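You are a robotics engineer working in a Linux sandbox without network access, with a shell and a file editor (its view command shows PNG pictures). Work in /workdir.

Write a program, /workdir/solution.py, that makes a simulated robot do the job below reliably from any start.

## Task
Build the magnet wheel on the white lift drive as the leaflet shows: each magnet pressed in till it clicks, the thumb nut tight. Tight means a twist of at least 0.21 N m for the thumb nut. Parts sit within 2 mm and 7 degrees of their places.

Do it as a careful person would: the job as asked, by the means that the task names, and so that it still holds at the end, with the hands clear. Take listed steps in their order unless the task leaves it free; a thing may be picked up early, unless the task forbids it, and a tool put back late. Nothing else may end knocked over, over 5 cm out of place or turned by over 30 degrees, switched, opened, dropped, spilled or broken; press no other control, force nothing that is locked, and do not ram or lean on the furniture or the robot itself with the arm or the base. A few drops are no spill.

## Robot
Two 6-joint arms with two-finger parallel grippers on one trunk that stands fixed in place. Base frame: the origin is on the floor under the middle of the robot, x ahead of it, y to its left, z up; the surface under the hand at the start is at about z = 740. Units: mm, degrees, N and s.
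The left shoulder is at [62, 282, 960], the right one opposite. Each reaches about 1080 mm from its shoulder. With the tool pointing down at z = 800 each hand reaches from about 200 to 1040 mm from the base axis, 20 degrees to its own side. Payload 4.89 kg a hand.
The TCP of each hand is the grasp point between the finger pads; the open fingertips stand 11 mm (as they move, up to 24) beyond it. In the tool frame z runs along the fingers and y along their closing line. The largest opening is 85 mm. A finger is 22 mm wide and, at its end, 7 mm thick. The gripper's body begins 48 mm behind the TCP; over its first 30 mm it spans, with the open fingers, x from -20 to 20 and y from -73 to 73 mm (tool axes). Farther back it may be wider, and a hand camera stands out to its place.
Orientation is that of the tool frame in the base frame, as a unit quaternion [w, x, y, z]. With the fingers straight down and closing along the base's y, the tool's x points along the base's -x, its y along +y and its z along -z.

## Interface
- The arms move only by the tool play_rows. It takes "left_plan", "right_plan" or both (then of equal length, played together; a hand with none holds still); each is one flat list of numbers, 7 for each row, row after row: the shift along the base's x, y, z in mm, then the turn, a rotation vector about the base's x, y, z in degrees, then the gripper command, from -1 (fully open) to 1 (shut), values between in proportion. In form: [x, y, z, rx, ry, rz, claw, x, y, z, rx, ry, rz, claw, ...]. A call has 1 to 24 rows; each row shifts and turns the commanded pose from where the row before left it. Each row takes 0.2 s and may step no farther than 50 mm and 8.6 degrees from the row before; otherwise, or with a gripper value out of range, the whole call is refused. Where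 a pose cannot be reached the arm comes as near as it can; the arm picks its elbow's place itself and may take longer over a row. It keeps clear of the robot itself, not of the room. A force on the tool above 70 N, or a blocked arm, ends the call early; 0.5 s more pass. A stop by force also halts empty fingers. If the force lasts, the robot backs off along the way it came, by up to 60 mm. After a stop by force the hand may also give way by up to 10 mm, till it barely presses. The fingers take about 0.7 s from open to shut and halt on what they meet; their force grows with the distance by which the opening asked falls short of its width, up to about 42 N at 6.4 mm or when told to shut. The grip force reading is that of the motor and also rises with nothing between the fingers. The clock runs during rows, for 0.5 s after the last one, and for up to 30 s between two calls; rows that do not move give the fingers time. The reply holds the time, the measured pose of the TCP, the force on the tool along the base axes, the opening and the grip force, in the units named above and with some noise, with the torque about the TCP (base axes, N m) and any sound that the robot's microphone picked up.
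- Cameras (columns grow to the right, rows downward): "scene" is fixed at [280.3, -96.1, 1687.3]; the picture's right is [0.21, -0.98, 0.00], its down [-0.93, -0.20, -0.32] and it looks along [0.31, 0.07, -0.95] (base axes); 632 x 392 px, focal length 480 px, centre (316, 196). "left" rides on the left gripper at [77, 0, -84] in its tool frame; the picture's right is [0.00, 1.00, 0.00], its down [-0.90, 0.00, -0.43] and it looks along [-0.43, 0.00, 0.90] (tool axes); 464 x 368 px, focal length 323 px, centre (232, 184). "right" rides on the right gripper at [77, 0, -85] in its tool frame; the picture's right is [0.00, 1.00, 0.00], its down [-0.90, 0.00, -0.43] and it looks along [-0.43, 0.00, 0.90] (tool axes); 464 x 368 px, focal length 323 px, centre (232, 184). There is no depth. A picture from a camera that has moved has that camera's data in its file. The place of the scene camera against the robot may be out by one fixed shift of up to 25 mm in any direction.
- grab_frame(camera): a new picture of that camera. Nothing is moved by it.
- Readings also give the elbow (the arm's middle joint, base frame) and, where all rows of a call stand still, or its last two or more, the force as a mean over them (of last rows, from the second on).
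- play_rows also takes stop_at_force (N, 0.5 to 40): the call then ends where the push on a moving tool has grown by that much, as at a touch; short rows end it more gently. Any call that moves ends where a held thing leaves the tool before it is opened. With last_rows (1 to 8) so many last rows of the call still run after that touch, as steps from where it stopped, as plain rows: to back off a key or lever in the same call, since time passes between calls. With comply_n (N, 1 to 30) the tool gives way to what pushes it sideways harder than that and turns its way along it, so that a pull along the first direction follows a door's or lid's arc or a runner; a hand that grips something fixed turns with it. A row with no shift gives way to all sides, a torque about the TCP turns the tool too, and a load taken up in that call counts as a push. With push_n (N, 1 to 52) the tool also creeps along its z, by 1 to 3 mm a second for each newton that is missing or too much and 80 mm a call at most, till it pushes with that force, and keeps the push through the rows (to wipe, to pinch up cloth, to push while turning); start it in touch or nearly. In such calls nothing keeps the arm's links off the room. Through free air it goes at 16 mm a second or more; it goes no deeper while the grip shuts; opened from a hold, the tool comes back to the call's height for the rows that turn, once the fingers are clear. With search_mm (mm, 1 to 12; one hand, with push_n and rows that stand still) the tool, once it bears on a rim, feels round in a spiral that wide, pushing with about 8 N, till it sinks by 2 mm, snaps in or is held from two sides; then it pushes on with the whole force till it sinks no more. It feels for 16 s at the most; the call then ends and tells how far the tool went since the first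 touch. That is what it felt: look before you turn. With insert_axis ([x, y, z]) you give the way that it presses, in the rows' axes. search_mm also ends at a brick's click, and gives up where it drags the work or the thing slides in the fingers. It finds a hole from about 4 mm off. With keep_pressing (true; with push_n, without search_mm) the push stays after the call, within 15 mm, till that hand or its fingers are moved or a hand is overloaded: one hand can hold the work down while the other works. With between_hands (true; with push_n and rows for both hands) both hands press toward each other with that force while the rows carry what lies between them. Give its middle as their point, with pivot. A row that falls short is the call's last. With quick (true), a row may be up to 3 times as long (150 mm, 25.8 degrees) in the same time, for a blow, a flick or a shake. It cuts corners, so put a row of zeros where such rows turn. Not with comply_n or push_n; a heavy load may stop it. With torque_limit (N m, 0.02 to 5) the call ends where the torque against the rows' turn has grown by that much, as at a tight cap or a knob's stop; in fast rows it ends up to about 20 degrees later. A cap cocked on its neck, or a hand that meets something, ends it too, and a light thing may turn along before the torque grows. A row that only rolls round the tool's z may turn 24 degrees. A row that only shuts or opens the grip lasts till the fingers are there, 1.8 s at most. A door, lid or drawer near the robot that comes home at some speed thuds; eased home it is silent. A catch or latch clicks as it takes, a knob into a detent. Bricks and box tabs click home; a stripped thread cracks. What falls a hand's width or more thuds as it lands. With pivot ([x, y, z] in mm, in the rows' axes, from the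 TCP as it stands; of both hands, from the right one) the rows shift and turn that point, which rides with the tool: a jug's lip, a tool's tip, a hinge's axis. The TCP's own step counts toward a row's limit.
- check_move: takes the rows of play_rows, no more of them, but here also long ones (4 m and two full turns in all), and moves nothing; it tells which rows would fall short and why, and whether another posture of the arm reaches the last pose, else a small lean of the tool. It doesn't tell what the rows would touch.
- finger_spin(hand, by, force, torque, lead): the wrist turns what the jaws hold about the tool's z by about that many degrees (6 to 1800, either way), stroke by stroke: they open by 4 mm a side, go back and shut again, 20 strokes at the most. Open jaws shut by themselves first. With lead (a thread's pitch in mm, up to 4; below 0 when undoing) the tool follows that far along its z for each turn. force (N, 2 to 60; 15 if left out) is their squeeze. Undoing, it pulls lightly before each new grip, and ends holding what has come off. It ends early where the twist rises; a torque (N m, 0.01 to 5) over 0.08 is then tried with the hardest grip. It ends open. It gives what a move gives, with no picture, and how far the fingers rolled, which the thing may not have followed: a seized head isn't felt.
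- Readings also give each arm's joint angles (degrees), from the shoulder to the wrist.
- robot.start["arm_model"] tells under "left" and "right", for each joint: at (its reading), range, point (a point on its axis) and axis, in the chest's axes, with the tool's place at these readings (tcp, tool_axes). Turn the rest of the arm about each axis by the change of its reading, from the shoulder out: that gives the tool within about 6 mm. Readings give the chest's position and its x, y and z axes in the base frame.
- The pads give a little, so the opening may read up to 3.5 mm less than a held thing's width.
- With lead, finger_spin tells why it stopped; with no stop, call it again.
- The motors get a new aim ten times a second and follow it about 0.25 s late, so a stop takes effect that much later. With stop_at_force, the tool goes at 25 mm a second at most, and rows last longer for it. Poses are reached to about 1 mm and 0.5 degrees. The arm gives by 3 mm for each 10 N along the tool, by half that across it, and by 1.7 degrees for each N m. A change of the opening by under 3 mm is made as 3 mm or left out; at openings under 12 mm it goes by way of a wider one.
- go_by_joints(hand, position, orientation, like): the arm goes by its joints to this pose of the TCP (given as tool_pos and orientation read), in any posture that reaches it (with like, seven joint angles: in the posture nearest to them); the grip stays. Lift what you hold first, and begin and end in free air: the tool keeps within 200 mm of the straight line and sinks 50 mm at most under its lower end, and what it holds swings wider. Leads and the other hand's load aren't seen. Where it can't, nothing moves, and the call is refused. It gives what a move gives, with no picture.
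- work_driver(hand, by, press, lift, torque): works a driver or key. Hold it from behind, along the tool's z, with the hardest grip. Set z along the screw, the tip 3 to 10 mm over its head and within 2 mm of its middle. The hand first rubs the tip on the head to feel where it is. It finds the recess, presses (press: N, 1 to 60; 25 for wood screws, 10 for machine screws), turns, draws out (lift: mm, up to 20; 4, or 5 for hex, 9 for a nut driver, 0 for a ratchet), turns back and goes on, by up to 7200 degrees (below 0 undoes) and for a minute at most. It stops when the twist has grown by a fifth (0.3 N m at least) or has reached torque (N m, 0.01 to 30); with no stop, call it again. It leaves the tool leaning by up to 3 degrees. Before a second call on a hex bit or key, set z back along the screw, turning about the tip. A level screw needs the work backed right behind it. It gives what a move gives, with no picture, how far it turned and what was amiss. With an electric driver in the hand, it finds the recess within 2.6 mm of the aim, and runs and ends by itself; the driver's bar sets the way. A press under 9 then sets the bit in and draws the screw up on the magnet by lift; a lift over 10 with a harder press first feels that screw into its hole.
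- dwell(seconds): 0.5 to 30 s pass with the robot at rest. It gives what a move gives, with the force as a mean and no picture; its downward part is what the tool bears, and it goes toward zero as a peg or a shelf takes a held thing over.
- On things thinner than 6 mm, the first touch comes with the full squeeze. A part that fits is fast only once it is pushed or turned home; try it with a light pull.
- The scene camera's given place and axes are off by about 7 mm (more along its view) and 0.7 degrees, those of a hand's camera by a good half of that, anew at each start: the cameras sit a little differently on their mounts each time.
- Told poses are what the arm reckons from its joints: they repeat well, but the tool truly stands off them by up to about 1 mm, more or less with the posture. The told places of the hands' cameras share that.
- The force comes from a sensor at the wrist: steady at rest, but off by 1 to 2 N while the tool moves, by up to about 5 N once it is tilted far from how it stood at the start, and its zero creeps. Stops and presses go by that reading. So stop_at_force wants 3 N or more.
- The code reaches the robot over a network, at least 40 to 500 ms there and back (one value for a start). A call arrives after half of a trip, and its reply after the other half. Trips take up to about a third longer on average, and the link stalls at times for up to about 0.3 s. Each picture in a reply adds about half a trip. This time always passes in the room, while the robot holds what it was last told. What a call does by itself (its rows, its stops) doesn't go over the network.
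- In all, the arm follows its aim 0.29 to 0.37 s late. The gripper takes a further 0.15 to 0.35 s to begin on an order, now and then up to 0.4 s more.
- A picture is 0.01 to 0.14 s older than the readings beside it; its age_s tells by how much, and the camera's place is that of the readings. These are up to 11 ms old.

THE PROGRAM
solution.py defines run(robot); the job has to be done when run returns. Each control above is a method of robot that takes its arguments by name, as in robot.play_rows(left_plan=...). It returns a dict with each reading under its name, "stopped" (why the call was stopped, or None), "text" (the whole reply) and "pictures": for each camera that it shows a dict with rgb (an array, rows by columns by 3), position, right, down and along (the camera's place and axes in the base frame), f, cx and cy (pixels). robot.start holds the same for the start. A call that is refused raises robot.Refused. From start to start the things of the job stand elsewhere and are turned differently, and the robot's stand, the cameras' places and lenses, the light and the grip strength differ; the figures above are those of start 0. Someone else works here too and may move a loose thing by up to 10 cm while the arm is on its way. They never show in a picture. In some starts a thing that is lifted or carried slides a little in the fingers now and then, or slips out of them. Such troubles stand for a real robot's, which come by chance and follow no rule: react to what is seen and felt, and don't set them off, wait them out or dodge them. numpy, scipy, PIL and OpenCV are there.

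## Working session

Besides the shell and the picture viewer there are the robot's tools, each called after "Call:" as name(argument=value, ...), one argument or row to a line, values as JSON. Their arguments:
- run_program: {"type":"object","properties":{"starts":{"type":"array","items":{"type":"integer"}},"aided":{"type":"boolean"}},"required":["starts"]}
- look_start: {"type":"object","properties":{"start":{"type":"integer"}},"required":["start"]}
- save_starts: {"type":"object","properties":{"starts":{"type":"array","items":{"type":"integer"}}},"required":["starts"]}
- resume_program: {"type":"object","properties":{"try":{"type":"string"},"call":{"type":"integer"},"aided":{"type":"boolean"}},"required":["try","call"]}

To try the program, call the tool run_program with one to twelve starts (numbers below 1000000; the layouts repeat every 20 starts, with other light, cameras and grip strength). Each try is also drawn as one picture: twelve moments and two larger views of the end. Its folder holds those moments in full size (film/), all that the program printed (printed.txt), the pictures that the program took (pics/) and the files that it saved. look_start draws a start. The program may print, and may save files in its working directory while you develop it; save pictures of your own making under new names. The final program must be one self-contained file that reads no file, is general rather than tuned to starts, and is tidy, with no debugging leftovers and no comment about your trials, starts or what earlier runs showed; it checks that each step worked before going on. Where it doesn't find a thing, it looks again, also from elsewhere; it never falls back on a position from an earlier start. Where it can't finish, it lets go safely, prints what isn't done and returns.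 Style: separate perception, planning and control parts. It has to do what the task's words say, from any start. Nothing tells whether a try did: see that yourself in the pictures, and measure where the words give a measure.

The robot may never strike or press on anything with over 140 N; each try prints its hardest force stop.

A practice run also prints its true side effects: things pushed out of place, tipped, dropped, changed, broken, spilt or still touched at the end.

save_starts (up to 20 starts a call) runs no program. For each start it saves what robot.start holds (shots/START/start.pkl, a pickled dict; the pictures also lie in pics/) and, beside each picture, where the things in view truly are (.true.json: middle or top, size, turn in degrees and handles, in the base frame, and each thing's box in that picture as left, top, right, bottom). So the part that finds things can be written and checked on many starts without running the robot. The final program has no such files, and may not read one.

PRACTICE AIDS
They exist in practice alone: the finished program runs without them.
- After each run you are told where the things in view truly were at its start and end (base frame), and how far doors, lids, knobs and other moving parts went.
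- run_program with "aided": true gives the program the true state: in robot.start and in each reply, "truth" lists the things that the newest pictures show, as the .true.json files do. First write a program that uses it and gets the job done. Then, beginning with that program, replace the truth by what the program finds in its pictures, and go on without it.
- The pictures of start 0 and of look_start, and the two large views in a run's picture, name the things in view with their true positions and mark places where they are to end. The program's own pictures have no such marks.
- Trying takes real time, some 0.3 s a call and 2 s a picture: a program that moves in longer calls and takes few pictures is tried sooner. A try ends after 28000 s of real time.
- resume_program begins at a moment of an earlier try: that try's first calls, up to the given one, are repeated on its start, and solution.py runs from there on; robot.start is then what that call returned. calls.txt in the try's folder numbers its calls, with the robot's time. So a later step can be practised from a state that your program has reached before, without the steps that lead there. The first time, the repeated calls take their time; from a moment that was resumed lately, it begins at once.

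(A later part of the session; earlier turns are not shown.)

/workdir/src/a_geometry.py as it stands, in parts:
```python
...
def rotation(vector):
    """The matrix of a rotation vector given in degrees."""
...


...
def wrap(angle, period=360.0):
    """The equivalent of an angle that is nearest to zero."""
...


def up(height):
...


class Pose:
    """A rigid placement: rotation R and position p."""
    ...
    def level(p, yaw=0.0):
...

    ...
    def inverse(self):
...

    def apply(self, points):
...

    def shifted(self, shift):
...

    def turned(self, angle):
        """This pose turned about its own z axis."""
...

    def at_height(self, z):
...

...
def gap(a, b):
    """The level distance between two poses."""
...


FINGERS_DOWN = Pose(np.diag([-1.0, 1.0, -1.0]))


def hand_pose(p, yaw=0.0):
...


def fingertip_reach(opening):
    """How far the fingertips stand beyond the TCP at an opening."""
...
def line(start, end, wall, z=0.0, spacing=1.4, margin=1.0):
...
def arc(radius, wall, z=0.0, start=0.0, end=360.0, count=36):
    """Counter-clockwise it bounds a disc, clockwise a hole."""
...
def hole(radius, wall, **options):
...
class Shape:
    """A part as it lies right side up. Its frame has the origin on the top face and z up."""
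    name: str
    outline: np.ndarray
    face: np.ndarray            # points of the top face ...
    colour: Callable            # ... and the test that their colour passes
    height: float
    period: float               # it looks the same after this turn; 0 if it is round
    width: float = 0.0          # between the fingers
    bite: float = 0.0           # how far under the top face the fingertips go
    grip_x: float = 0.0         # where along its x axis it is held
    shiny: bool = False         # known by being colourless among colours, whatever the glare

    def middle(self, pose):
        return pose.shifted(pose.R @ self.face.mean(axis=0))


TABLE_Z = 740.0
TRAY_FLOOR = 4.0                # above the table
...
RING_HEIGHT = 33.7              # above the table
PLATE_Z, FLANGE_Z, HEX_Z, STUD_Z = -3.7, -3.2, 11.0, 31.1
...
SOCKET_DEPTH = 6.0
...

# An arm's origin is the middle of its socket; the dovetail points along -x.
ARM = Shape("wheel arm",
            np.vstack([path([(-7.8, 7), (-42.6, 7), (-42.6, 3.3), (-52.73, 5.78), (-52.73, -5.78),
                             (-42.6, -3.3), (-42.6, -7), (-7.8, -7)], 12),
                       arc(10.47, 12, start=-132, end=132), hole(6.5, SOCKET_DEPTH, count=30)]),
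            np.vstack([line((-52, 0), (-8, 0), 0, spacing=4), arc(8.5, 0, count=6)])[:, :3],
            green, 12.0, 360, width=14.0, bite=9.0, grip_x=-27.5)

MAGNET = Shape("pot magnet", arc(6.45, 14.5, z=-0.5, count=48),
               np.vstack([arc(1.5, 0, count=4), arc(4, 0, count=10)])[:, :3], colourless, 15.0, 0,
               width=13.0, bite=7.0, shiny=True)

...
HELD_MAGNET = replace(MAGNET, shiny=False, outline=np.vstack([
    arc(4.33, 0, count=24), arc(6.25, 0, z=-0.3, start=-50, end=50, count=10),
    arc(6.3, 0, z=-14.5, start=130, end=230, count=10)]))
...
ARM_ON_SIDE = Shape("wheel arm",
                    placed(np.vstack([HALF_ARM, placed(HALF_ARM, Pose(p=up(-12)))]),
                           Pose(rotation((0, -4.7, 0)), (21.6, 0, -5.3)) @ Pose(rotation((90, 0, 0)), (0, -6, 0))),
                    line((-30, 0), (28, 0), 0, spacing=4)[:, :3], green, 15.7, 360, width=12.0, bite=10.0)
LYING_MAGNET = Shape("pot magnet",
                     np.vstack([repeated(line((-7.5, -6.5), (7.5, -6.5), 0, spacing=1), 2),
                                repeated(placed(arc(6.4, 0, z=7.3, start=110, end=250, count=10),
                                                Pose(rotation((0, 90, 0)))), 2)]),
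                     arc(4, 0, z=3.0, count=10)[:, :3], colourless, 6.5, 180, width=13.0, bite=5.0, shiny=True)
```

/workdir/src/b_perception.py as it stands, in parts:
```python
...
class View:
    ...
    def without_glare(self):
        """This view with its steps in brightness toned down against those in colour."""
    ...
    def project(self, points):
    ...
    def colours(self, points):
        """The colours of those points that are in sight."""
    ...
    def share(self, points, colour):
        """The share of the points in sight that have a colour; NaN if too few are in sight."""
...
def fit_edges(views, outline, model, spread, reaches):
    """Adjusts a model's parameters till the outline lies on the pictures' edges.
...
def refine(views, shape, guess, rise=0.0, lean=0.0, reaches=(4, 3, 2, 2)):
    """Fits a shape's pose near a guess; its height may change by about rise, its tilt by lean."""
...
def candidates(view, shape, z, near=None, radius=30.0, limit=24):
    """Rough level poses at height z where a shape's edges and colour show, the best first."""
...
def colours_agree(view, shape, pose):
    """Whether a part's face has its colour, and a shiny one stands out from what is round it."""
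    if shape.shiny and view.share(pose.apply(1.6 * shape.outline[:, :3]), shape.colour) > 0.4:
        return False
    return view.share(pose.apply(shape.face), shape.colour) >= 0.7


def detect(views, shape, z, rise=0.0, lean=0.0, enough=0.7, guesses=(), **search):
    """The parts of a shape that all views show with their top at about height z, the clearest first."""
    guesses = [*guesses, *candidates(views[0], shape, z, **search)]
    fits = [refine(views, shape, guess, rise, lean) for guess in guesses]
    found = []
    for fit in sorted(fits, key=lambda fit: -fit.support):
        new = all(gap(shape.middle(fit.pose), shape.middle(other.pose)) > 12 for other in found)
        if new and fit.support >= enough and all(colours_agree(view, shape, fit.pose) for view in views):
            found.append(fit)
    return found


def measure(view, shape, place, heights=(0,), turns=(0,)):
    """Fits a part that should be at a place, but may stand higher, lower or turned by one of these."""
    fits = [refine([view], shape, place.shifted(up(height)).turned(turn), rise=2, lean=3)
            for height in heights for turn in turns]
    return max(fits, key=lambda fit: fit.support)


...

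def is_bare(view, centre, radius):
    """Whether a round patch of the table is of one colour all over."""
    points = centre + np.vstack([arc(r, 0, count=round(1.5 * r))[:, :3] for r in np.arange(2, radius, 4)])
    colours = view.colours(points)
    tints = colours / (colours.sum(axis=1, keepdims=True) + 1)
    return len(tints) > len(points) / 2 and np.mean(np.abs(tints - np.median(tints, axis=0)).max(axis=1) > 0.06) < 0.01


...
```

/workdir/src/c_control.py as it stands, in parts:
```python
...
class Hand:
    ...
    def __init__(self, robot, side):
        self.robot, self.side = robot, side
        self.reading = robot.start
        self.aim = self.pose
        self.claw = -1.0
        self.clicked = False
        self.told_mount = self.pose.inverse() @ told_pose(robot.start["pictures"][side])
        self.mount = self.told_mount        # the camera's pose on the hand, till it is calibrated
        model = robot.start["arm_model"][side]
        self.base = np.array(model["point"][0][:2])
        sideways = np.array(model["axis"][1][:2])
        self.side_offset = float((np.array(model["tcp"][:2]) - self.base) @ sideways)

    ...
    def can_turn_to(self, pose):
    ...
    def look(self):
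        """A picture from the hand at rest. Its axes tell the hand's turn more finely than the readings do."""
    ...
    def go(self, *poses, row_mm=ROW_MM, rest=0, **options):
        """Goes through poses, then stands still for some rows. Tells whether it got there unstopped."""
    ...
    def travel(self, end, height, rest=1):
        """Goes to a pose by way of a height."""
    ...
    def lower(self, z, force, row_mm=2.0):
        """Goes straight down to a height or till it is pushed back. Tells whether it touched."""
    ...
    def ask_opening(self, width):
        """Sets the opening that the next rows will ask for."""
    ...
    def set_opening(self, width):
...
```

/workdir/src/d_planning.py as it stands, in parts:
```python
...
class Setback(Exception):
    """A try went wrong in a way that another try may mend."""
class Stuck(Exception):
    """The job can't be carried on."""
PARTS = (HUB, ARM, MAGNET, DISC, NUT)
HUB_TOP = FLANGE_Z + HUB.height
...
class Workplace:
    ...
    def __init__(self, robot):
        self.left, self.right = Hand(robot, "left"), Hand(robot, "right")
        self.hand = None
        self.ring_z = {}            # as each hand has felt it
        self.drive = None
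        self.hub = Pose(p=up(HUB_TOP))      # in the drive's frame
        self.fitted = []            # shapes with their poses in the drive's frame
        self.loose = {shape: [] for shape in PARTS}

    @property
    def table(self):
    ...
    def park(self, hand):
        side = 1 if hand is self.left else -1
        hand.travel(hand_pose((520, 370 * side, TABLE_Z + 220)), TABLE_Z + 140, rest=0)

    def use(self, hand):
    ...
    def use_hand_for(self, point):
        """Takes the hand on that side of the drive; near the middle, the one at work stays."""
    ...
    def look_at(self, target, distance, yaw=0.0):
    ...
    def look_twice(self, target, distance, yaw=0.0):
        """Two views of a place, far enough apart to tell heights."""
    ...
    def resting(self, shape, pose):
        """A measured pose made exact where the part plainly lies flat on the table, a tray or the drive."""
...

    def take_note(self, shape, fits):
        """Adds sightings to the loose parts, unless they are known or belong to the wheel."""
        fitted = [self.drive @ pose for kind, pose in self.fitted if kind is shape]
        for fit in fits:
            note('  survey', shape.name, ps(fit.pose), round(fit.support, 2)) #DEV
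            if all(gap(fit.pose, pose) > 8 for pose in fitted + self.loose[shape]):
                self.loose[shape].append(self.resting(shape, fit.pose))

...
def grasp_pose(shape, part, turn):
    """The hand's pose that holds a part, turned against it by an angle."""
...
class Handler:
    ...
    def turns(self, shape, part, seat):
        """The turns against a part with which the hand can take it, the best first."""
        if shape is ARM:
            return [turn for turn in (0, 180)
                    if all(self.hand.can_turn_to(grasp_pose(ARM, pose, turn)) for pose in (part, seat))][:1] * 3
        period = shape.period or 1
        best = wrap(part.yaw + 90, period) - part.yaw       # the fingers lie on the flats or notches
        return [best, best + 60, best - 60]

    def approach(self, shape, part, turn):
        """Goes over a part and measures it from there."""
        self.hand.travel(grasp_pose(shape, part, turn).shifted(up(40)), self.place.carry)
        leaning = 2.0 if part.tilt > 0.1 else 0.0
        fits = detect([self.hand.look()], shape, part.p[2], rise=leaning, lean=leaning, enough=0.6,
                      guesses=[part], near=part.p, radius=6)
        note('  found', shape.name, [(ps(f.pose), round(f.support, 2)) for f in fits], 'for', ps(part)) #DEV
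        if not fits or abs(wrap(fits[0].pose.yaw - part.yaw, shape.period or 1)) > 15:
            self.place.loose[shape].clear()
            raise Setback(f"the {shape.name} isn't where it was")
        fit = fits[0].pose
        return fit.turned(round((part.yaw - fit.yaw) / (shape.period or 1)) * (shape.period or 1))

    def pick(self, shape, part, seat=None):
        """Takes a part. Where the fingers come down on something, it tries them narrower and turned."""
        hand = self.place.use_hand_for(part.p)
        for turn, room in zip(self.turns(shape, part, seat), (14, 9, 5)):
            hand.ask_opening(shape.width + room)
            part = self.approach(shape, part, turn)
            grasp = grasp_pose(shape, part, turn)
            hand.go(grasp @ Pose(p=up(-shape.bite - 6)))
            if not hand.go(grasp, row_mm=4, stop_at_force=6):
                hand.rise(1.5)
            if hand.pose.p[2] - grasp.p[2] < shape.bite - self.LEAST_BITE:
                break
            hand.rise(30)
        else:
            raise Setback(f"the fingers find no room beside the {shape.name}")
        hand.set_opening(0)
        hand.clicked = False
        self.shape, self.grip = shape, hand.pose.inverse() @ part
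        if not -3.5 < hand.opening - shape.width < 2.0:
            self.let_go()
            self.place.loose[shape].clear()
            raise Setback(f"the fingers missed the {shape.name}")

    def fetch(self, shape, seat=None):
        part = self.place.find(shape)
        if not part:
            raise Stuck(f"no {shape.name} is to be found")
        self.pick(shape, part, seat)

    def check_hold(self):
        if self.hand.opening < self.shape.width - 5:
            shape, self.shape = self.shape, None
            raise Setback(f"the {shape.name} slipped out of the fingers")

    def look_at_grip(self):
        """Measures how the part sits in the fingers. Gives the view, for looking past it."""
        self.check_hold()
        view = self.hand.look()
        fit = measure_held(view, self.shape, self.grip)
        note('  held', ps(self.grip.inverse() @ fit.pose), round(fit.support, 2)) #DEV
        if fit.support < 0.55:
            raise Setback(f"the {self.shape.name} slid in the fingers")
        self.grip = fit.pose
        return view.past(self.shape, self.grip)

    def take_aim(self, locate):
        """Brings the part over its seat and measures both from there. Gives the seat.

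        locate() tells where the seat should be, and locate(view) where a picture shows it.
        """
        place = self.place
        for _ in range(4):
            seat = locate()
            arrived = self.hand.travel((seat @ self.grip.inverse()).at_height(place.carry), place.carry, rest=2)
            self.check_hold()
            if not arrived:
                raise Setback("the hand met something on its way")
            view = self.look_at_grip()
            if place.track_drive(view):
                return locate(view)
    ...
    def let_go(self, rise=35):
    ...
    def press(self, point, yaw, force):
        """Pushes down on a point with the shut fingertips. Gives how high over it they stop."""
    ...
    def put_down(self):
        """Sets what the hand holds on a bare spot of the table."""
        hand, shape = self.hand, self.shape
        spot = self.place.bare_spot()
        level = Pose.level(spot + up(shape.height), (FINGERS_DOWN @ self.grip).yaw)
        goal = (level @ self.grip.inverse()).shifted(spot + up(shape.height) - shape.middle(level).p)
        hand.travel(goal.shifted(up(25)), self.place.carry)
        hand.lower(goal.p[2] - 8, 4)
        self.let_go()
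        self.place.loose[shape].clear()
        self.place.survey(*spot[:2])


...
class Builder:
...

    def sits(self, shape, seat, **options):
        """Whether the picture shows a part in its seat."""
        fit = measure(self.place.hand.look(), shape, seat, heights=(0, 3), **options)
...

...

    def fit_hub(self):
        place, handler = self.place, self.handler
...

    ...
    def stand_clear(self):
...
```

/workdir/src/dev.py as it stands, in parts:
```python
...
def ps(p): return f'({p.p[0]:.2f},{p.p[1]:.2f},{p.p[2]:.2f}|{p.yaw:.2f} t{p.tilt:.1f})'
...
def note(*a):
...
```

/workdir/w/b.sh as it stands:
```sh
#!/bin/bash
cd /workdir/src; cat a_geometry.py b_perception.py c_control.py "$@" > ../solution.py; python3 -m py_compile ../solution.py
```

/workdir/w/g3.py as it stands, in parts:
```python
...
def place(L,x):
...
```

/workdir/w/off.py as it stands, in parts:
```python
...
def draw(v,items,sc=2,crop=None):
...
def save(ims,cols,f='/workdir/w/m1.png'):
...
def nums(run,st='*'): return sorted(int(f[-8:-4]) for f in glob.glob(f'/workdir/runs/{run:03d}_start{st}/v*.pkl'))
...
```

```bash
cd /workdir/src; cat ../runs/01[68]*/log.txt | grep -o 'heard:[^|]*' | sort | uniq -c
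python3 - <<'E'
def sub(s,a,b,n=1):
    assert s.count(a)==n,(a,s.count(a)); return s.replace(a,b)
s=open('a_geometry.py').read()
s=sub(s,'''    """A part as it lies right side up. Its frame has the origin on the top face and z up."""''','''    """A part as it lies. Its frame has the origin on the top face and z up."""''')
s=sub(s,'''    shiny: bool = False         # known by being colourless among colours, whatever the glare
''','''    shiny: bool = False         # known by being colourless among colours, whatever the glare
    mark: np.ndarray = None     # an edge that tells its top from its underside
''')
s=sub(s,'''# An arm's origin is the middle of its socket; the dovetail points along -x.
''','''# An arm's origin is the middle of its socket; the dovetail points along -x.
SOCKET = hole(6.5, SOCKET_DEPTH, count=30)
''')
s=sub(s,"arc(10.47, 12, start=-132, end=132), hole(6.5, SOCKET_DEPTH, count=30)]),","arc(10.47, 12, start=-132, end=132), SOCKET]),")
s=sub(s,'''bite=9.0, grip_x=-27.5)

''','''bite=9.0, grip_x=-27.5, mark=SOCKET)

CORE = arc(4.33, 0, count=24)
''')
s=sub(s,"width=13.0, bite=7.0, shiny=True)","width=13.0, bite=7.0, shiny=True, mark=CORE)")
s=sub(s,"    arc(4.33, 0, count=24), arc(6.25","    CORE, arc(6.25")
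s=sub(s,"line((-7.5, -6.5), (7.5, -6.5), 0, spacing=1)","line((-7.3, -6.3), (7.3, -6.3), 0, spacing=1)")
s=sub(s,"arc(6.4, 0, z=7.3,","arc(6.2, 0, z=7.1,")
s=s.rstrip('\n')+'''

UPSIDE_DOWN = {shape: replace(shape, mark=None) for shape in (ARM, MAGNET)}
ON_SIDE = {ARM: ARM_ON_SIDE, MAGNET: LYING_MAGNET}


'''
open('a_geometry.py','w').write(s)

s=open('b_perception.py').read()
s=sub(s,'''    """Whether a part's face has its colour, and a shiny one stands out from what is round it."""
    if shape.shiny and view.share(pose.apply(1.6 * shape.outline[:, :3]), shape.colour) > 0.4:
''','''    """Whether a part's face has its colour, and a shiny one stands out, unless it is up on the white drive."""
    on_drive = pose.p[2] - shape.height > TABLE_Z + RING_HEIGHT / 2
    if shape.shiny and not on_drive and view.share(pose.apply(1.6 * shape.outline[:, :3]), shape.colour) > 0.4:
''')
s=sub(s,'''def measure(view, shape, place''','''def shows_mark(view, shape, pose):
    _, support = fit_edges([view], shape.mark, lambda x, view: (view.camera, pose.shifted((*x, 0))), (0.5, 0.5), (2, 2))
    note('  mark', shape.name, round(support, 2)) #DEV
    return support > 0.6


def identify(views, shape, point):
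    """How a part lies that rests near a point: its shape as it lies and its pose; or None."""
    fits = [(lie, fit) for lie in (shape, ON_SIDE.get(shape)) if lie
            for fit in detect(views, lie, point[2] + lie.height, rise=3, lean=6, enough=0.5, near=point, radius=35)]
    note('  ID', [(lie is shape, ps(f.pose), round(f.support, 2)) for lie, f in fits]) #DEV
    if not fits:
        return None
    lie, fit = max(fits, key=lambda entry: entry[1].support)
    if lie in UPSIDE_DOWN and not any([shows_mark(view, lie, fit.pose) for view in views]):
        lie = UPSIDE_DOWN[lie]
    return lie, fit.pose


def measure(view, shape, place''')
s=sub(s,'''def is_bare(view, centre, radius):
    """Whether a round patch of the table is of one colour all over."""''','''def clutter(view, centre, radius):
    """The share of a round patch of the table whose colour is unlike the rest."""''')
s=sub(s,"    return len(tints) > len(points) / 2 and np.mean(np.abs(tints - np.median(tints, axis=0)).max(axis=1) > 0.06) < 0.01","    return float(np.mean(np.abs(tints - np.median(tints, axis=0)).max(axis=1) > 0.06))")
s=sub(s,"    colours = view.colours(points)\n    tints","    colours = view.colours(points)\n    if len(colours) < len(points) / 2:\n        return 1.0\n    tints")
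open('b_perception.py','w').write(s)

s=open('c_control.py').read()
s=sub(s,'''        self.robot, self.side = robot, side
''','''        self.robot, self.side = robot, side
        self.sign = 1 if side == "left" else -1     # of y on its own side
''')
open('c_control.py','w').write(s)

s=open('d_planning.py').read()
s=sub(s,'''        self.loose = {shape: [] for shape in PARTS}
''','''        self.loose = {shape: [] for shape in PARTS}     # how and where such parts were seen to lie
        self.doubted = set()        # shapes of which a part may have fallen over
''')
s=sub(s,'''        side = 1 if hand is self.left else -1
        hand.travel(hand_pose((520, 370 * side, ''','''        hand.travel(hand_pose((520, 370 * hand.sign, ''')
a=s.index("    def take_note(self"); b=s.index("# =====",a)
s=s[:a]+'''    def take_note(self, shape, views, floor, within, **search):
        """Adds what views show on a floor to the loose parts, unless it is known or belongs to the wheel."""
        known = [shape.middle(self.drive @ pose) for kind, pose in self.fitted if kind is shape]
        known += [lie.middle(pose) for lie, pose in self.loose[shape]]
        for lie in (shape, ON_SIDE[shape]) if shape in self.doubted & ON_SIDE.keys() else (shape,):
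            for fit in detect(views, lie, floor + lie.height, enough=0.7 if lie is shape else 0.5, **search):
                middle = lie.middle(fit.pose)
                if within(gap(middle, self.drive)) and all(gap(middle, other) > 12 for other in known):
                    note('  survey', lie.name, lie is shape, ps(fit.pose), round(fit.support, 2)) #DEV
                    self.loose[shape].append((lie, self.resting(lie, fit.pose)))
                    known.append(middle)

    def survey(self, x, y, yaw):
        views = self.look_twice(np.array([x, y, self.table]), 300, yaw)
        for shape in PARTS:
            self.take_note(shape, views, self.table + TRAY_FLOOR / 2, lambda radius: radius > 85, rise=3, lean=4)

    def survey_drive(self, shape):
        """Looks for a part that lies loose on the drive or on the wheel."""
        views = self.look_twice(self.drive.p, 230)
        for floor in (PLATE_Z, 4, HUB_TOP):
            self.take_note(shape, views, self.drive.p[2] + floor, lambda radius: radius < 130,
                           rise=4, lean=8, near=self.drive.p, radius=120)

    def examine(self, shape, point):
        """Looks closely from three sides at a part that rests near a point: how and where it lies; or None."""
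        self.use_hand_for(point).ask_opening(85)
        found = identify([self.look_at(point, 210, yaw) for yaw in (0, -50, 50)], shape, point)
        return found and (found[0], self.resting(*found))

    def find(self, shape):
        """How and where a loose part of a shape lies."""
        side = 1 if shape is ARM else -1
        outlooks = list(self.OUTLOOKS)
        while self.loose[shape] or outlooks:
            if not self.loose[shape]:
                x, y, yaw = outlooks.pop(0)
                self.survey(x, y * side, yaw)
                continue
            lie, pose = found = self.loose[shape].pop(0)
            if shape in self.doubted:
                found = self.examine(shape, lie.middle(pose).at_height(pose.p[2] - lie.height).p)
            if found:
                return found
        raise (Stuck if shape in self.doubted else Setback)(f"no {shape.name} is to be found")

    def bare_spot(self):
        """A point of the table in front of the trays with nothing round it, or else the least."""
        spots = []
        for y in (20, 120, -80, 220, 320):
            spot = np.array([400, y * self.hand.sign, self.table])
            view = self.look_at(spot + (65, 0, 0), 260)         # the hand's load hides the picture's middle
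            spots.append((clutter(view, spot, 50), spot))
            if spots[-1][0] < 0.01:
                break
        return min(spots, key=lambda entry: entry[0])[1]


'''+s[b:]
s=sub(s,'''        if shape is ARM:
            return [turn for turn in (0, 180)
                    if all(self.hand.can_turn_to(grasp_pose(ARM, pose, turn)) for pose in (part, seat))][:1] * 3
''','''        if shape.period >= 180:
            return [turn for turn in (0, 180)
                    if all(self.hand.can_turn_to(pose.turned(turn)) for pose in (part, seat) if pose)][:1] * 3
''')
s=sub(s,'''            self.place.loose[shape].clear()
            raise Setback(f"the {shape.name} isn't where it was")''','''            raise Setback(f"the {shape.name} isn't where it was")''')
s=sub(s,'''        fits = detect([self.hand.look()], shape, part.p[2], rise=leaning, lean=leaning, enough=0.6,
''','''        fits = detect([self.hand.look()], shape, part.p[2], rise=leaning, lean=leaning,
                      enough=0.6 if shape in PARTS else 0.4,
''')
s=sub(s,'''            self.let_go()
            self.place.loose[shape].clear()
            raise Setback(f"the fingers missed''','''            self.let_go()
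            raise Setback(f"the fingers missed''')
s=sub(s,'''        part = self.place.find(shape)
        if not part:
            raise Stuck(f"no {shape.name} is to be found")
        self.pick(shape, part, seat)
''','''        lie, part = self.place.find(shape)
        if lie is not shape:
            self.pick(lie, part)
            part = self.set_upright(shape, self.put_down())
        self.pick(shape, part, seat)
''')
s=sub(s,'''        """Sets what the hand holds on a bare spot of the table."""''','''        """Sets what the hand holds on a bare spot of the table. Gives the spot."""''')
s=sub(s,'''        self.let_go()
        self.place.loose[shape].clear()
        self.place.survey(*spot[:2])
''','''        self.let_go()
        return spot

    def tip_over(self, shape, part, spot):
        """Gives a part a quarter turn: takes it by its leading edge, leans the hand over and sets it down.

        The hand always leans to its own side, so that each quarter turn adds to the last.
        """
        hand = self.hand
        way = 90 * hand.sign
        turns = (90, -90) if shape.period == 360 else (0, 180) if shape.period else (way - part.yaw,)
        facing = min((part.turned(turn) for turn in turns if hand.can_turn_to(part.turned(turn))),
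                     key=lambda pose: abs(wrap(pose.yaw - way)))
        edge = (facing.inverse() @ part).apply(shape.outline[:, :3])
        (_, low, _), (front, high, _) = edge.min(axis=0), edge.max(axis=0)
        from_corner = hand_pose((-FINGER_WIDTH / 2, 0, fingertip_reach(high - low)))
        grasp = facing @ Pose(rotation((0, -10, 0)), (front - 2, (low + high) / 2, 5.3 - shape.height)) @ from_corner
        release = Pose.level(spot + up(2), way) @ Pose(rotation((0, 72, 0))) @ from_corner

        hand.ask_opening(high - low + 14)
        hand.travel(grasp.shifted(up(30)), self.place.carry)
        hand.go(grasp, row_mm=4, stop_at_force=6)
        hand.set_opening(0)
        hand.go(grasp.shifted(up(50)), release.shifted(up(50)), release.shifted(up(12)), rest=1)
        hand.lower(release.p[2] - 6, 4, row_mm=1)
        note('TIPPED', hand.pose.p - release.p, hand.opening) #DEV
        hand.set_opening(high - low + 12)
        hand.go(release.shifted(up(60)), hand_pose(spot + up(110), way))

    def set_upright(self, shape, spot):
        """Tips the part on a bare spot over till it is right side up. Gives its pose."""
        for _ in range(6):
            found = self.place.examine(shape, spot)
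            if not found:
                break
            if found[0] is shape:
                return found[1]
            self.tip_over(*found, spot)
        raise Setback(f"the {shape.name} can't be set upright")
''')
a=s.index("    def sits(self"); b=s.index("    def fit_hub")
s=s[:a]+'''    def height_over(self, shape, seat):
        """How high the picture shows a part over its seat."""
        fit = measure(self.place.hand.look(), shape, seat, heights=(0, 3))
        miss = seat.inverse() @ fit.pose
        note('  SITS', shape.name, ps(miss), round(fit.support, 2)) #DEV
        return miss.p[2] if fit.support > 0.55 and gap(fit.pose, seat) < 3 and miss.tilt < 5 else math.inf

    def confirm(self, shape, seat, point):
        """Checks a part that has been let go; if it doesn't look home, it is pressed at a point and felt."""
        if not -4 < self.height_over(shape, seat) < 2:
            felt = self.handler.press(seat.apply(point), self.place.hand.aim.yaw, 10)
            if abs(felt) > 1.5 or abs(self.height_over(shape, seat)) > 4:
                raise Setback(f"the {shape.name} doesn't sit in its place")
        return seat

'''+s[b:]
s=sub(s,'''            place.loose[shape].clear()
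            place.hand.ask_opening(85)
''','''            place.loose[shape].clear()
            place.doubted.add(shape)
            place.hand.ask_opening(85)
''')
open('d_planning.py','w').write(s)
s=open('a_geometry.py').read()
s=sub(s,'''FINGERS_DOWN = Pose(np.diag([-1.0, 1.0, -1.0]))
''','''FINGERS_DOWN = Pose(np.diag([-1.0, 1.0, -1.0]))
FINGER_WIDTH = 22.0
''')
open('a_geometry.py','w').write(s)
E
cat > x8.py <<'E'


# ---- experiment: tip parts over, then let the program right them
def _exp(robot):
    b = Builder(robot); pl, h = b.place, b.handler
    pl.use(pl.left)
    def true(shape): note('TRUE', [(t['centre'], t['yaw'], t['tilt']) for t in robot.truth if t['name'] == shape.name and t['centre'][0] < 470])
    for y in (-30, -10, 10, 30):
        note('TEXT', pl.examine(MAGNET, pl.drive.apply((y, -86, PLATE_Z))))
    for shape in (ARM, MAGNET):
        for _ in range(3):
            try: h.fetch(shape, Pose.level((400, 0, 0), 0)); break
            except Setback: pl.loose[shape].clear()
        spot = h.put_down()
        for k in range(5):
            found = pl.examine(shape, spot); true(shape)
            if not found or k == 4: break
            h.tip_over(*found, spot)
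    b.stand_clear()
_run = _exp
E
../w/b.sh d_planning.py dev.py x8.py
```

```text
     45 heard: snap
     51 heard: snap 
```

Call:
run_program(
  starts=[7,13],
  aided=true,
)

```text
start 7: the program ran to its end; ended at 457 s after 198 calls; force stops 1, the hardest at 70 N; side effects: none; picture: runs/022_start7/film.png
truly, at the start (base frame, mm): lift drive middle [582.0, 8.0, 772.0], turned -97.0 degrees; wheel hub middle [642.0, -165.0, 751.0], turned -66.0 degrees; wheel arm middle [543.0, 312.0, 750.0], turned -86.0 degrees; wheel arm middle [543.0, 208.0, 750.0], turned 84.0 degrees; wheel arm middle [605.0, 312.0, 750.0], turned -96.0 degrees; wheel arm middle [605.0, 208.0, 750.0], turned 95.0 degrees; wheel arm middle [667.0, 312.0, 750.0], turned -82.0 degrees; wheel arm middle [667.0, 208.0, 750.0], turned 88.0 degrees; clamp disc middle [654.0, -240.0, 749.0], turned -80.0 degrees; pot magnet middle [533.0, -204.0, 751.0], turned 100.0 degrees; pot magnet middle [541.0, -253.0, 751.0], turned 100.0 degrees; pot magnet middle [549.0, -302.0, 751.0], turned 100.0 degrees; pot magnet middle [578.0, -196.0, 751.0], turned 100.0 degrees; pot magnet middle [586.0, -246.0, 751.0], turned 100.0 degrees; pot magnet middle [595.0, -295.0, 751.0], turned 100.0 degrees; thumb nut middle [666.0, -307.0, 751.0], turned 100.0 degrees
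truly, at the end (base frame, mm): lift drive middle [582.0, 8.0, 772.0], turned -97.0 degrees; wheel hub middle [642.0, -165.0, 751.0], turned -66.0 degrees; wheel arm middle [543.0, 312.0, 750.0], turned -86.0 degrees; wheel arm middle [401.0, 23.0, 746.0], turned 5.0 degrees; wheel arm middle [605.0, 312.0, 750.0], turned -96.0 degrees; wheel arm middle [605.0, 208.0, 750.0], turned 95.0 degrees; wheel arm middle [667.0, 312.0, 750.0], turned -82.0 degrees; wheel arm middle [667.0, 208.0, 750.0], turned 88.0 degrees; clamp disc middle [654.0, -240.0, 749.0], turned -80.0 degrees; pot magnet middle [533.0, -204.0, 751.0], turned 100.0 degrees; pot magnet middle [541.0, -253.0, 751.0], turned 100.0 degrees; pot magnet middle [549.0, -302.0, 751.0], turned 100.0 degrees; pot magnet middle [399.0, -123.0, 746.0], turned -180.0 degrees; pot magnet middle [586.0, -246.0, 751.0], turned 100.0 degrees; pot magnet middle [595.0, -295.0, 751.0], turned 100.0 degrees; arm tray middle [605.0, 260.0, 744.0], turned -90.0 degrees

start 13: the program ran to its end; ended at 432 s after 172 calls; force stops 0; side effects: none; picture: runs/022_start13/film.png
truly, at the start (base frame, mm): lift drive middle [727.0, 74.0, 772.0], turned -82.0 degrees; wheel hub middle [755.0, -105.0, 751.0], turned -76.0 degrees; wheel arm middle [643.0, 362.0, 750.0], turned -86.0 degrees; wheel arm middle [643.0, 258.0, 750.0], turned 84.0 degrees; wheel arm middle [705.0, 362.0, 750.0], turned -96.0 degrees; wheel arm middle [705.0, 258.0, 750.0], turned 95.0 degrees; wheel arm middle [767.0, 362.0, 750.0], turned -82.0 degrees; wheel arm middle [767.0, 258.0, 750.0], turned 88.0 degrees; clamp disc middle [755.0, -181.0, 749.0], turned -90.0 degrees; pot magnet middle [641.0, -125.0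, 751.0], turned 90.0 degrees; pot magnet middle [641.0, -175.0, 751.0], turned 90.0 degrees; pot magnet middle [641.0, -225.0, 751.0], turned 90.0 degrees; pot magnet middle [687.0, -125.0, 751.0], turned 90.0 degrees; pot magnet middle [687.0, -175.0, 751.0], turned 90.0 degrees; pot magnet middle [687.0, -225.0, 751.0], turned 90.0 degrees; thumb nut middle [755.0, -249.0, 751.0], turned 90.0 degrees
truly, at the end (base frame, mm): lift drive middle [727.0, 74.0, 772.0], turned -82.0 degrees; wheel hub middle [755.0, -105.0, 751.0], turned -76.0 degrees; wheel arm middle [643.0, 362.0, 750.0], turned -86.0 degrees; wheel arm middle [399.0, 27.0, 746.0], turned -3.0 degrees; wheel arm middle [705.0, 362.0, 750.0], turned -96.0 degrees; wheel arm middle [705.0, 258.0, 750.0], turned 95.0 degrees; wheel arm middle [767.0, 362.0, 750.0], turned -82.0 degrees; wheel arm middle [767.0, 258.0, 750.0], turned 88.0 degrees; clamp disc middle [755.0, -181.0, 749.0], turned -90.0 degrees; pot magnet middle [641.0, -125.0, 751.0], turned 90.0 degrees; pot magnet middle [687.0, -125.0, 751.0], turned 90.0 degrees; pot magnet middle [687.0, -175.0, 751.0], turned 90.0 degrees; arm tray middle [705.0, 310.0, 744.0], turned -90.0 degrees; magnet tray middle [705.0, -175.0, 744.0], turned -90.0 degrees; magnet wheel leaflet middle [986.0, 84.0, 873.0], turned -80.0 degrees
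```

```bash
cd /workdir; for d in runs/022_*; do echo $d; grep -E '^ *(ID|TRUE|TIPPED|TEXT|mark)|short|cannot|left the|heard' $d/log.txt | cut -c1-200 | awk '/mark/{printf "m%s ",$4;next}{print}'; done
```

```text
runs/022_start13
  ID []
TEXT None
  ID []
TEXT None
  ID []
TEXT None
  ID []
TEXT None
  ID [(True, '(419.20,19.22,751.17|0.00 t0.2)', 0.95), (True, '(369.18,19.27,750.50|179.88 t1.3)', 0.57)]
m1.0 m1.0 m1.0 TRUE [([399.0, 20.0, 746.0], 0.0, 0)]
TIPPED [-0.8  -0.22  6.17] 63.2
  ID [(False, '(397.89,22.71,754.51|0.50 t0.9)', 0.92), (False, '(409.03,22.83,756.19|-179.48 t17.4)', 0.64), (False, '(385.59,22.61,753.21|0.36 t3.3)', 0.56)]
TRUE [([399.0, 23.0, 749.0], 1.0, 90)]
TIPPED [-0.6   0.13  6.99] 63.2
  ID [(True, '(419.38,34.68,751.10|0.32 t0.7)', 0.76)]
m0.0 m0.0 m0.0 TRUE [([399.0, 35.0, 746.0], 0.0, 180)]
TIPPED [ 0.3  -0.12  6.97] 63.2
  ID [(False, '(395.36,26.59,754.65|17.34 t1.6)', 0.89), (False, '(408.87,30.91,756.56|-162.72 t17.0)', 0.55), (False, '(382.00,22.47,752.73|16.53 t6.2)', 0.5)]
TRUE [([397.0, 27.0, 749.0], 18.0, 90)]
TIPPED [ 0.6  -0.17  6.39] 63.2
  ID [(True, '(419.98,25.62,750.69|-2.91 t1.1)', 0.97)]
m1.0 m1.0 m1.0 TRUE [([399.0, 27.0, 746.0], -3.0, 0)]
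  ID [(True, '(400.53,-119.64,755.45|-0.00 t0.0)', 0.98)]
m0.79 m0.83 m1.0 TRUE [([400.0, -120.0, 747.0], 90.0, 0)]
TIPPED [1.1  0.03 3.02] 12.9
  ID []
TRUE [([402.0, -123.0, 747.0], 0.0, 90)]
runs/022_start7
  ID []
TEXT None
  ID []
TEXT None
  ID []
TEXT None
  ID []
TEXT None
  ID [(True, '(419.53,20.09,752.36|0.40 t1.5)', 0.95), (True, '(369.68,19.67,751.65|-179.50 t2.1)', 0.56)]
m1.0 m1.0 m1.0 TRUE [([398.0, 20.0, 746.0], 0.0, 0)]
TIPPED [-0.3  -0.32  6.47] 63.1
  ID [(False, '(397.35,20.89,756.05|-0.82 t1.0)', 0.93), (False, '(409.04,20.72,757.67|179.13 t16.0)', 0.6), (False, '(385.10,21.08,754.91|-1.28 t2.0)', 0.55)]
TRUE [([398.0, 21.0, 749.0], -1.0, 90)]
TIPPED [-0.3   0.03  4.99] 63.1
  ID [(True, '(420.67,22.95,752.25|1.86 t1.0)', 0.77)]
m0.0 m0.0 m0.0 TRUE [([400.0, 22.0, 746.0], 2.0, 180)]
TIPPED [-0.4   0.08  6.17] 63.1
  ID [(False, '(390.80,27.15,755.53|19.35 t1.7)', 0.75), (False, '(401.17,30.85,756.84|-160.65 t15.7)', 0.72)]
TRUE [([395.0, 29.0, 749.0], 20.0, 90)]
TIPPED [-0.4  -1.07  5.59] 63.1
  ID [(True, '(421.80,25.03,752.14|4.86 t0.4)', 0.97), (True, '(369.51,20.52,752.02|-174.97 t0.4)', 0.53)]
m1.0 m1.0 m1.0 TRUE [([401.0, 23.0, 746.0], 5.0, 0)]
  ID [(True, '(399.99,-120.00,754.97|-0.00 t0.0)', 0.97)]
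m0.92 m0.96 m1.0 TRUE [([399.0, -120.0, 747.0], 101.0, 0)]
TIPPED [ 1.   -1.67  3.02] 12.8
  ID [(False, '(401.63,-123.83,746.05|88.75 t0.0)', 0.57)]
TRUE [([400.0, -123.0, 746.0], 180.0, 90)]
TIPPED [-0.2  -1.68  4.72] 12.8
  ID [(True, '(401.02,-123.06,754.25|-0.00 t0.0)', 0.91)]
m0.0 m0.38 m0.21 TRUE [([399.0, -121.0, 753.0], -102.0, 172)]
TIPPED [-0.4  -0.77  3.52] 12.8
  ID []
TRUE [([399.0, -123.0, 746.0], -180.0, 90)]
```

```bash
cd /workdir; grep -B7 -A4 -iE 'above 70|70 N|force limit|stopped in row.*(over|above)' runs/022_start7/log.txt | cut -c1-260; cd w; cat > q7.py <<'E'
exec(open('off.py').read())
ims=[]
for st,p in ((13,(402,-123,746.5)),(7,(399,-123,746.5))):
  ns=nums(22,st)[-4:-1]; vs=[view(22,n,st) for n in ns]; p=np.array(p,float); sh=LYING_MAGNET
  g=candidates(vs[0],sh,p[2],near=p,radius=35); print(ns,[ps(x) for x in g])
  fits=sorted((refine(vs,sh,x,3,0) for x in g+[Pose.level(p,90)]),key=lambda f:-f.support)
  print([(ps(f.pose),round(f.support,2),[colours_agree(v,sh,f.pose) for v in vs]) for f in fits[:3]])
  for v in vs:
    u=v.project(p).astype(int); ims.append(draw(v.without_glare(),[(sh.outline,fits[0].pose)],5,(u[0]-25,u[1]-25,u[0]+25,u[1]+25)))
ns=nums(22,7)[-7:-4]
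for n in ns:
    v=view(22,n,7); u=v.project(np.array([401,-123,754.])).astype(int); ims.append(draw(v,[],5,(u[0]-25,u[1]-25,u[0]+25,u[1]+25)))
save(ims,3)
E
python3 q7.py
```

```text
  mark pot magnet 0.96
  mark pot magnet 1.0
TRUE [([399.0, -120.0, 747.0], 101.0, 0)]
#158 360.2 play r n23  [400.6, -109.2, 796.5] y-89.9 t9.9 F[-0.5, -0.1, 1.1] M[0.04, -0.08, 0.02] w27.3 g0.1 
#159 362.6 play r n8 {'stop_at_force': 6} [400.3, -109.5, 767.0] y-89.9 t9.9 F[-0.1, -0.3, 0.9] M[0.05, -0.05, 0.02] w27.3 g0.1 
#160 364.2 play r n2  [400.3, -109.6, 766.9] y-89.9 t9.9 F[-0.1, -0.2, 1.2] M[0.05, -0.04, 0.03] w12.8 g28.5 
#161 368.0 play r n15  [400.1, -139.1, 772.5] y-89.8 t72.1 F[2.1, -2.2, 1.4] M[-0.16, 0.05, 0.26] w12.8 g28.2 
#162 371.7 play r n19 {'stop_at_force': 4} [401.0, -140.8, 763.0] y-90.3 t70.7 F[2.9, -1.4, 0.6] M[-0.08, 0.09, 0.37] w12.8 g28.2 stops so far: 1, the hardest at 70 N | stopped in row 14 (right hand): the force on the tool passed its limit at 70 N (the reading
TIPPED [ 1.   -1.67  3.02] 12.8
#163 373.2 play r n2  [400.4, -140.8, 762.3] y-90.4 t70.6 F[2.6, -2.4, 0.6] M[-0.01, 0.09, 0.33] w24.9 g0.0 stops so far: 1, the hardest at 70 N
#164 376.2 play r n11  [400.3, -120.6, 850.2] y-90.1 t0.3 F[0.1, -0.3, 0.2] M[0.03, -0.01, -0.01] w24.9 g0.1 stops so far: 1, the hardest at 70 N
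#165 380.0 play r n15  [388.1, -121.0, 839.9] y-0.0 t0.2 F[0.0, 0.0, 0.9] M[0.0, -0.02, 0.0] w85.1 g0.0 stops so far: 1, the hardest at 70 N
#166 grab right
#167 383.3 play r n11  [391.3, -112.6, 840.0] y-50.1 t0.1 F[0.3, -0.1, 0.3] M[0.0, 0.03, 0.01] w85.1 g0.0 stops so far: 1, the hardest at 70 N
#168 grab right
#169 387.7 play r n17  [393.1, -130.6, 839.7] y49.7 t0.1 F[0.4, -0.5, 0.9] M[0.07, 0.05, 0.01] w85.1 g0.1 stops so far: 1, the hardest at 70 N
#170 grab right
  ID [(False, '(401.63,-123.83,746.05|88.75 t0.0)', 0.57)]
TRUE [([400.0, -123.0, 746.0], 180.0, 90)]
#171 393.7 play r n23  [402.4, -115.1, 797.1] y-91.3 t10.1 F[-0.2, -0.1, 0.7] M[0.03, -0.04, 0.01] w27.3 g0.1 stops so far: 1, the hardest at 70 N
#172 396.1 play r n8 {'stop_at_force': 6} [402.3, -115.3, 766.7] y-91.3 t10.1 F[-0.1, -0.1, 0.7] M[0.02, -0.03, 0.03] w27.3 g0.1 stops so far: 1, the hardest at 70 N
#173 397.8 play r n2  [402.3, -115.3, 766.8] y-91.3 t10.0 F[-0.2, -0.1, 0.9] M[0.04, -0.04, 0.03] w12.8 g28.3 stops so far: 1, the hardest at 70 N
#174 401.6 play r n15  [399.8, -140.3, 771.8] y-90.1 t72.2 F[2.9, -2.5, 0.5] M[-0.05, 0.09, 0.38] w12.8 g27.6 stops so far: 1, the hardest at 70 N
#175 404.2 play r n18 {'stop_at_force': 4} [399.8, -140.8, 764.7] y-90.2 t72.1 F[-1.7, -8.0, 10.8] M[-1.19, -0.01, -0.16] w12.8 g27.7 stops so far: 1, the hardest at 70 N | stopped in row 9 (right hand): TOUCH
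TIPPED [-0.2  -1.68  4.72] 12.8
#176 405.8 play r n2  [400.4, -139.7, 764.6] y-90.3 t72.1 F[2.9, -2.3, 0.4] M[0.01, 0.09, 0.38] w24.9 g0.1 stops so far: 1, the hardest at 70 N
#177 408.8 play r n11  [400.4, -120.7, 850.7] y-89.8 t0.1 F[0.3, 0.0, 0.5] M[-0.01, 0.03, -0.01] w24.9 g0.0 stops so far: 1, the hardest at 70 N
#178 412.6 play r n15  [387.7, -121.5, 840.6] y-0.0 t0.2 F[0.1, -0.1, 0.6] M[0.02, -0.01, 0.01] w84.7 g0.1 stops so far: 1, the hardest at 70 N
#179 grab right
#180 415.9 play r n11  [391.4, -111.9, 840.4] y-50.1 t0.1 F[0.1, -0.3, 0.6] M[0.04, -0.01, 0.01] w84.7 g0.0 stops so far: 1, the hardest at 70 N
#181 grab right
#182 420.3 play r n17  [392.2, -130.1, 840.1] y50.1 t0.1 F[0.3, -0.2, 0.6] M[0.03, 0.03, 0.01] w84.7 g0.0 stops so far: 1, the hardest at 70 N
#183 grab right
  ID [(True, '(401.02,-123.06,754.25|-0.00 t0.0)', 0.91)]
  mark pot magnet 0.0
  mark pot magnet 0.38
  mark pot magnet 0.21
TRUE [([399.0, -121.0, 753.0], -102.0, 172)]
#184 426.2 play r n23  [400.4, -113.0, 797.2] y-89.8 t10.1 F[0.0, -0.6, 1.2] M[0.1, 0.0, 0.0] w26.8 g0.0 stops so far: 1, the hardest at 70 N
#185 428.6 play r n8 {'stop_at_force': 6} [400.7, -112.9, 766.7] y-89.8 t10.0 F[-0.3, 0.2, 0.9] M[-0.01, -0.05, 0.01] w26.8 g0.0 stops so far: 1, the hardest at 70 N
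#186 430.2 play r n2  [400.6, -112.9, 766.6] y-89.8 t10.1 F[-0.1, 0.2, 1.1] M[-0.01, -0.01, 0.0] w12.8 g27.7 stops so far: 1, the hardest at 70 N
#187 434.0 play r n15  [399.6, -138.6, 772.1] y-90.1 t72.1 F[2.8, -1.8, 0.9] M[-0.12, 0.09, 0.37] w12.8 g27.9 stops so far: 1, the hardest at 70 N
#188 437.3 play r n19 {'stop_at_force': 4} [399.6, -139.9, 763.5] y-90.2 t71.4 F[1.1, -3.8, 8.1] M[-0.89, -0.03, 0.16] w12.8 g28.0 stops so far: 1, the hardest at 70 N | stopped in row 13 (right hand): TOUCH
TIPPED [-0.4  -0.77  3.52] 12.8
#189 438.9 play r n2  [399.7, -139.4, 763.9] y-90.1 t71.7 F[3.0, -3.3, 4.0] M[-0.4, 0.01, 0.33] w24.9 g0.0 stops so far: 1, the hardest at 70 N
#190 442.0 play r n11  [399.7, -119.9, 850.4] y-90.2 t0.3 F[-0.2, 0.1, 0.1] M[-0.03, -0.04, -0.01] w24.9 g0.1 stops so far: 1, the hardest at 70 N
#191 445.8 play r n15  [387.4, -121.4, 840.0] y-0.1 t0.3 F[0.3, 0.1, 0.5] M[0.0, 0.02, 0.01] w85.1 g0.1 stops so far: 1, the hardest at 70 N
#192 grab right
#193 449.1 play r n11  [390.7, -111.2, 840.2] y-50.0 t0.1 F[0.4, -0.1, 0.7] M[0.0, 0.04, -0.01] w85.1 g0.0 stops so far: 1, the hardest at 70 N
#194 grab right
#195 453.5 play r n17  [392.3, -129.7, 839.9] y50.1 t0.2 F[0.4, -0.3, 0.5] M[0.04, 0.03, 0.0] w85.1 g0.2 stops so far: 1, the hardest at 70 N
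#196 grab right
  ID []
TRUE [([399.0, -123.0, 746.0], -180.0, 90)]
#197 456.9 play r n10  [511.3, 5.4, 1008.1] y0.2 t0.3 F[0.1, -0.5, 0.5] M[0.05, -0.01, 0.01] w85.1 g0.0 stops so far: 1, the hardest at 70 N
#198 grab right
[166, 168, 170] ['(405.28,-122.33,746.50|90.00 t0.0)', '(399.40,-122.33,746.50|75.00 t0.0)']
[('(402.41,-122.73,747.07|90.13 t0.0)', 0.6, [True, True, True]), ('(405.90,-122.54,746.63|88.97 t0.0)', 0.43, [True, True, True]), ('(399.20,-122.67,746.37|88.13 t0.0)', 0.34, [True, True, False])]
[192, 194, 196] ['(402.81,-123.10,746.50|90.00 t0.0)', '(393.69,-123.10,746.50|90.00 t0.0)']
[('(399.32,-123.08,746.48|90.87 t0.0)', 0.63, [True, True, True]), ('(402.52,-123.18,747.16|90.65 t0.0)', 0.44, [True, True, True]), ('(393.32,-123.21,746.14|90.44 t0.0)', 0.34, [False, False, False])]
```

View /workdir/w/m1.png

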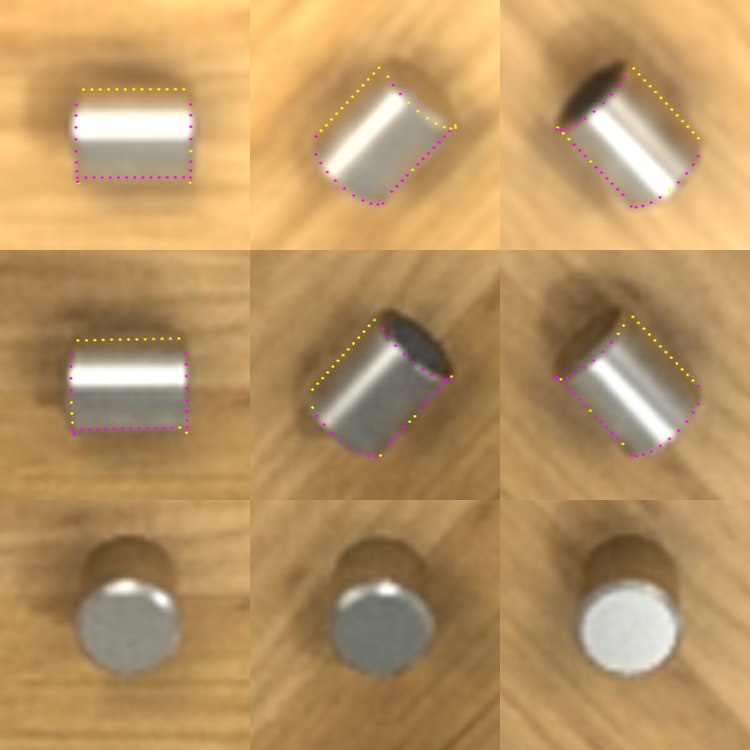

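```bash
cd /workdir/src; python3 - <<'E'
def sub(s,a,b,n=1):
    assert s.count(a)==n,(a,s.count(a)); return s.replace(a,b)
s=open('b_perception.py').read()
s=sub(s,'''    guesses = [*guesses, *candidates(views[0], shape, z, **search)]
''','''    guesses = [*guesses, *candidates(views[0], shape, z, **search)]
    if shape is LYING_MAGNET:       # the streak of light along it is easily taken for an edge
        guesses = [guess @ Pose(p=(0, aside, 0)) for guess in guesses for aside in (0, -3, 3)]
''')
open('b_perception.py','w').write(s)
s=open('d_planning.py').read()
s=sub(s,"rotation((0, 72, 0))","rotation((0, 62, 0))")
open('d_planning.py','w').write(s)
E
cd ../w; cat > q8.py <<'E'
exec(open('off.py').read())
def note(*a): pass
sh=LYING_MAGNET
for run,st in ((22,7),(22,13),(20,7),(20,13)):
  ns=nums(run,st); 
  for i in range(len(ns)-2):
    vs=[view(run,n,st) for n in ns[i:i+3]]
    if [round(v.tool.yaw/10) for v in vs]!=[0,-5,5] or vs[0].opening<80: continue
    p=vs[0].camera.apply(up(210)); 
    fits=detect(vs,sh,p[2]+6.5,rise=3,lean=6,enough=0.2,near=p,radius=35)
    print(run,st,ns[i],p.round(),[(ps(f.pose),round(f.support,2)) for f in fits[:2]])
for a,z in ((145,770),(149,742),(153,770),(157,742),(147,742),(64,770)):
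    vs=[view(17,a),view(17,a+2)]; t=time.time()
    print(a,[(ps(f.pose),round(f.support,2)) for f in detect(vs,sh,z+6.5,rise=3,lean=4,enough=.4)],round(time.time()-t,1))
E
python3 q8.py | grep -v '\[\]$' | cut -c1-260
```

```text
22 7 20 [506.  47. 771.] [('(514.18,35.92,772.47|69.16 t0.0)', 0.41), ('(518.92,16.77,776.01|82.65 t0.0)', 0.36)]
22 7 26 [503.  27. 771.] [('(500.40,32.96,773.50|83.26 t0.0)', 0.38), ('(520.61,-4.59,773.08|99.40 t0.0)', 0.38)]
22 7 32 [501.   7. 771.] [('(498.62,40.46,777.07|83.95 t0.0)', 0.4), ('(497.50,26.46,776.35|85.94 t0.0)', 0.39)]
22 7 38 [499. -12. 771.] [('(526.14,-14.25,768.85|109.11 t0.0)', 0.38), ('(494.02,4.11,778.21|84.19 t0.0)', 0.36)]
22 7 153 [ 400. -120.  740.] [('(397.97,-120.61,750.62|7.16 t0.0)', 0.33)]
22 7 166 [ 399. -120.  740.] [('(401.57,-123.91,746.15|87.54 t0.0)', 0.59)]
22 7 179 [ 399. -120.  741.] [('(397.12,-123.12,753.40|0.04 t0.0)', 0.32)]
22 7 192 [ 399. -120.  740.] [('(399.31,-123.09,746.52|90.83 t0.0)', 0.62)]
22 13 20 [644.  92. 769.] [('(637.60,81.90,775.60|98.93 t0.0)', 0.46), ('(671.55,106.97,772.20|62.54 t0.0)', 0.39)]
22 13 26 [645.  73. 769.] [('(657.42,49.14,770.68|108.20 t0.0)', 0.54), ('(638.81,70.99,778.17|99.57 t0.0)', 0.39)]
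22 13 32 [648.  53. 770.] [('(637.40,85.33,774.61|99.81 t0.0)', 0.41), ('(645.28,48.77,771.40|99.47 t0.0)', 0.38)]
22 13 38 [652.  34. 769.] [('(670.24,52.89,768.65|110.84 t0.0)', 0.39), ('(676.62,39.77,767.86|122.15 t0.0)', 0.38)]
22 13 153 [ 400. -119.  741.] [('(397.74,-119.55,751.95|-0.62 t0.0)', 0.28)]
22 13 166 [ 400. -119.  741.] [('(402.38,-122.72,747.07|90.36 t0.0)', 0.62)]
20 7 136 [ 400. -110.  741.] [('(397.62,-109.54,751.89|1.07 t0.0)', 0.31)]
20 7 155 [ 399. -111.  741.] [('(389.85,-143.34,747.50|71.58 t0.0)', 0.64)]
20 13 153 [ 399. -110.  740.] [('(401.14,-112.14,750.62|170.85 t0.0)', 0.23)]
145 [('(521.30,-13.77,775.04|109.04 t0.0)', 0.55), ('(488.50,-19.60,776.31|86.25 t0.0)', 0.42)] 2.9
149 [('(429.70,-334.71,747.46|85.99 t0.0)', 0.59)] 2.7
153 [('(552.45,5.07,776.88|4.94 t0.0)', 0.62), ('(500.68,31.27,773.10|-6.44 t0.0)', 0.59), ('(497.53,4.35,771.66|173.65 t0.0)', 0.47), ('(502.12,44.85,772.53|173.87 t0.0)', 0.42)] 3.2
157 [('(631.75,-221.67,751.15|98.37 t0.0)', 0.86)] 2.8
147 [('(441.26,-197.36,746.29|30.38 t0.0)', 0.71)] 2.9
64 [] 2.9
```

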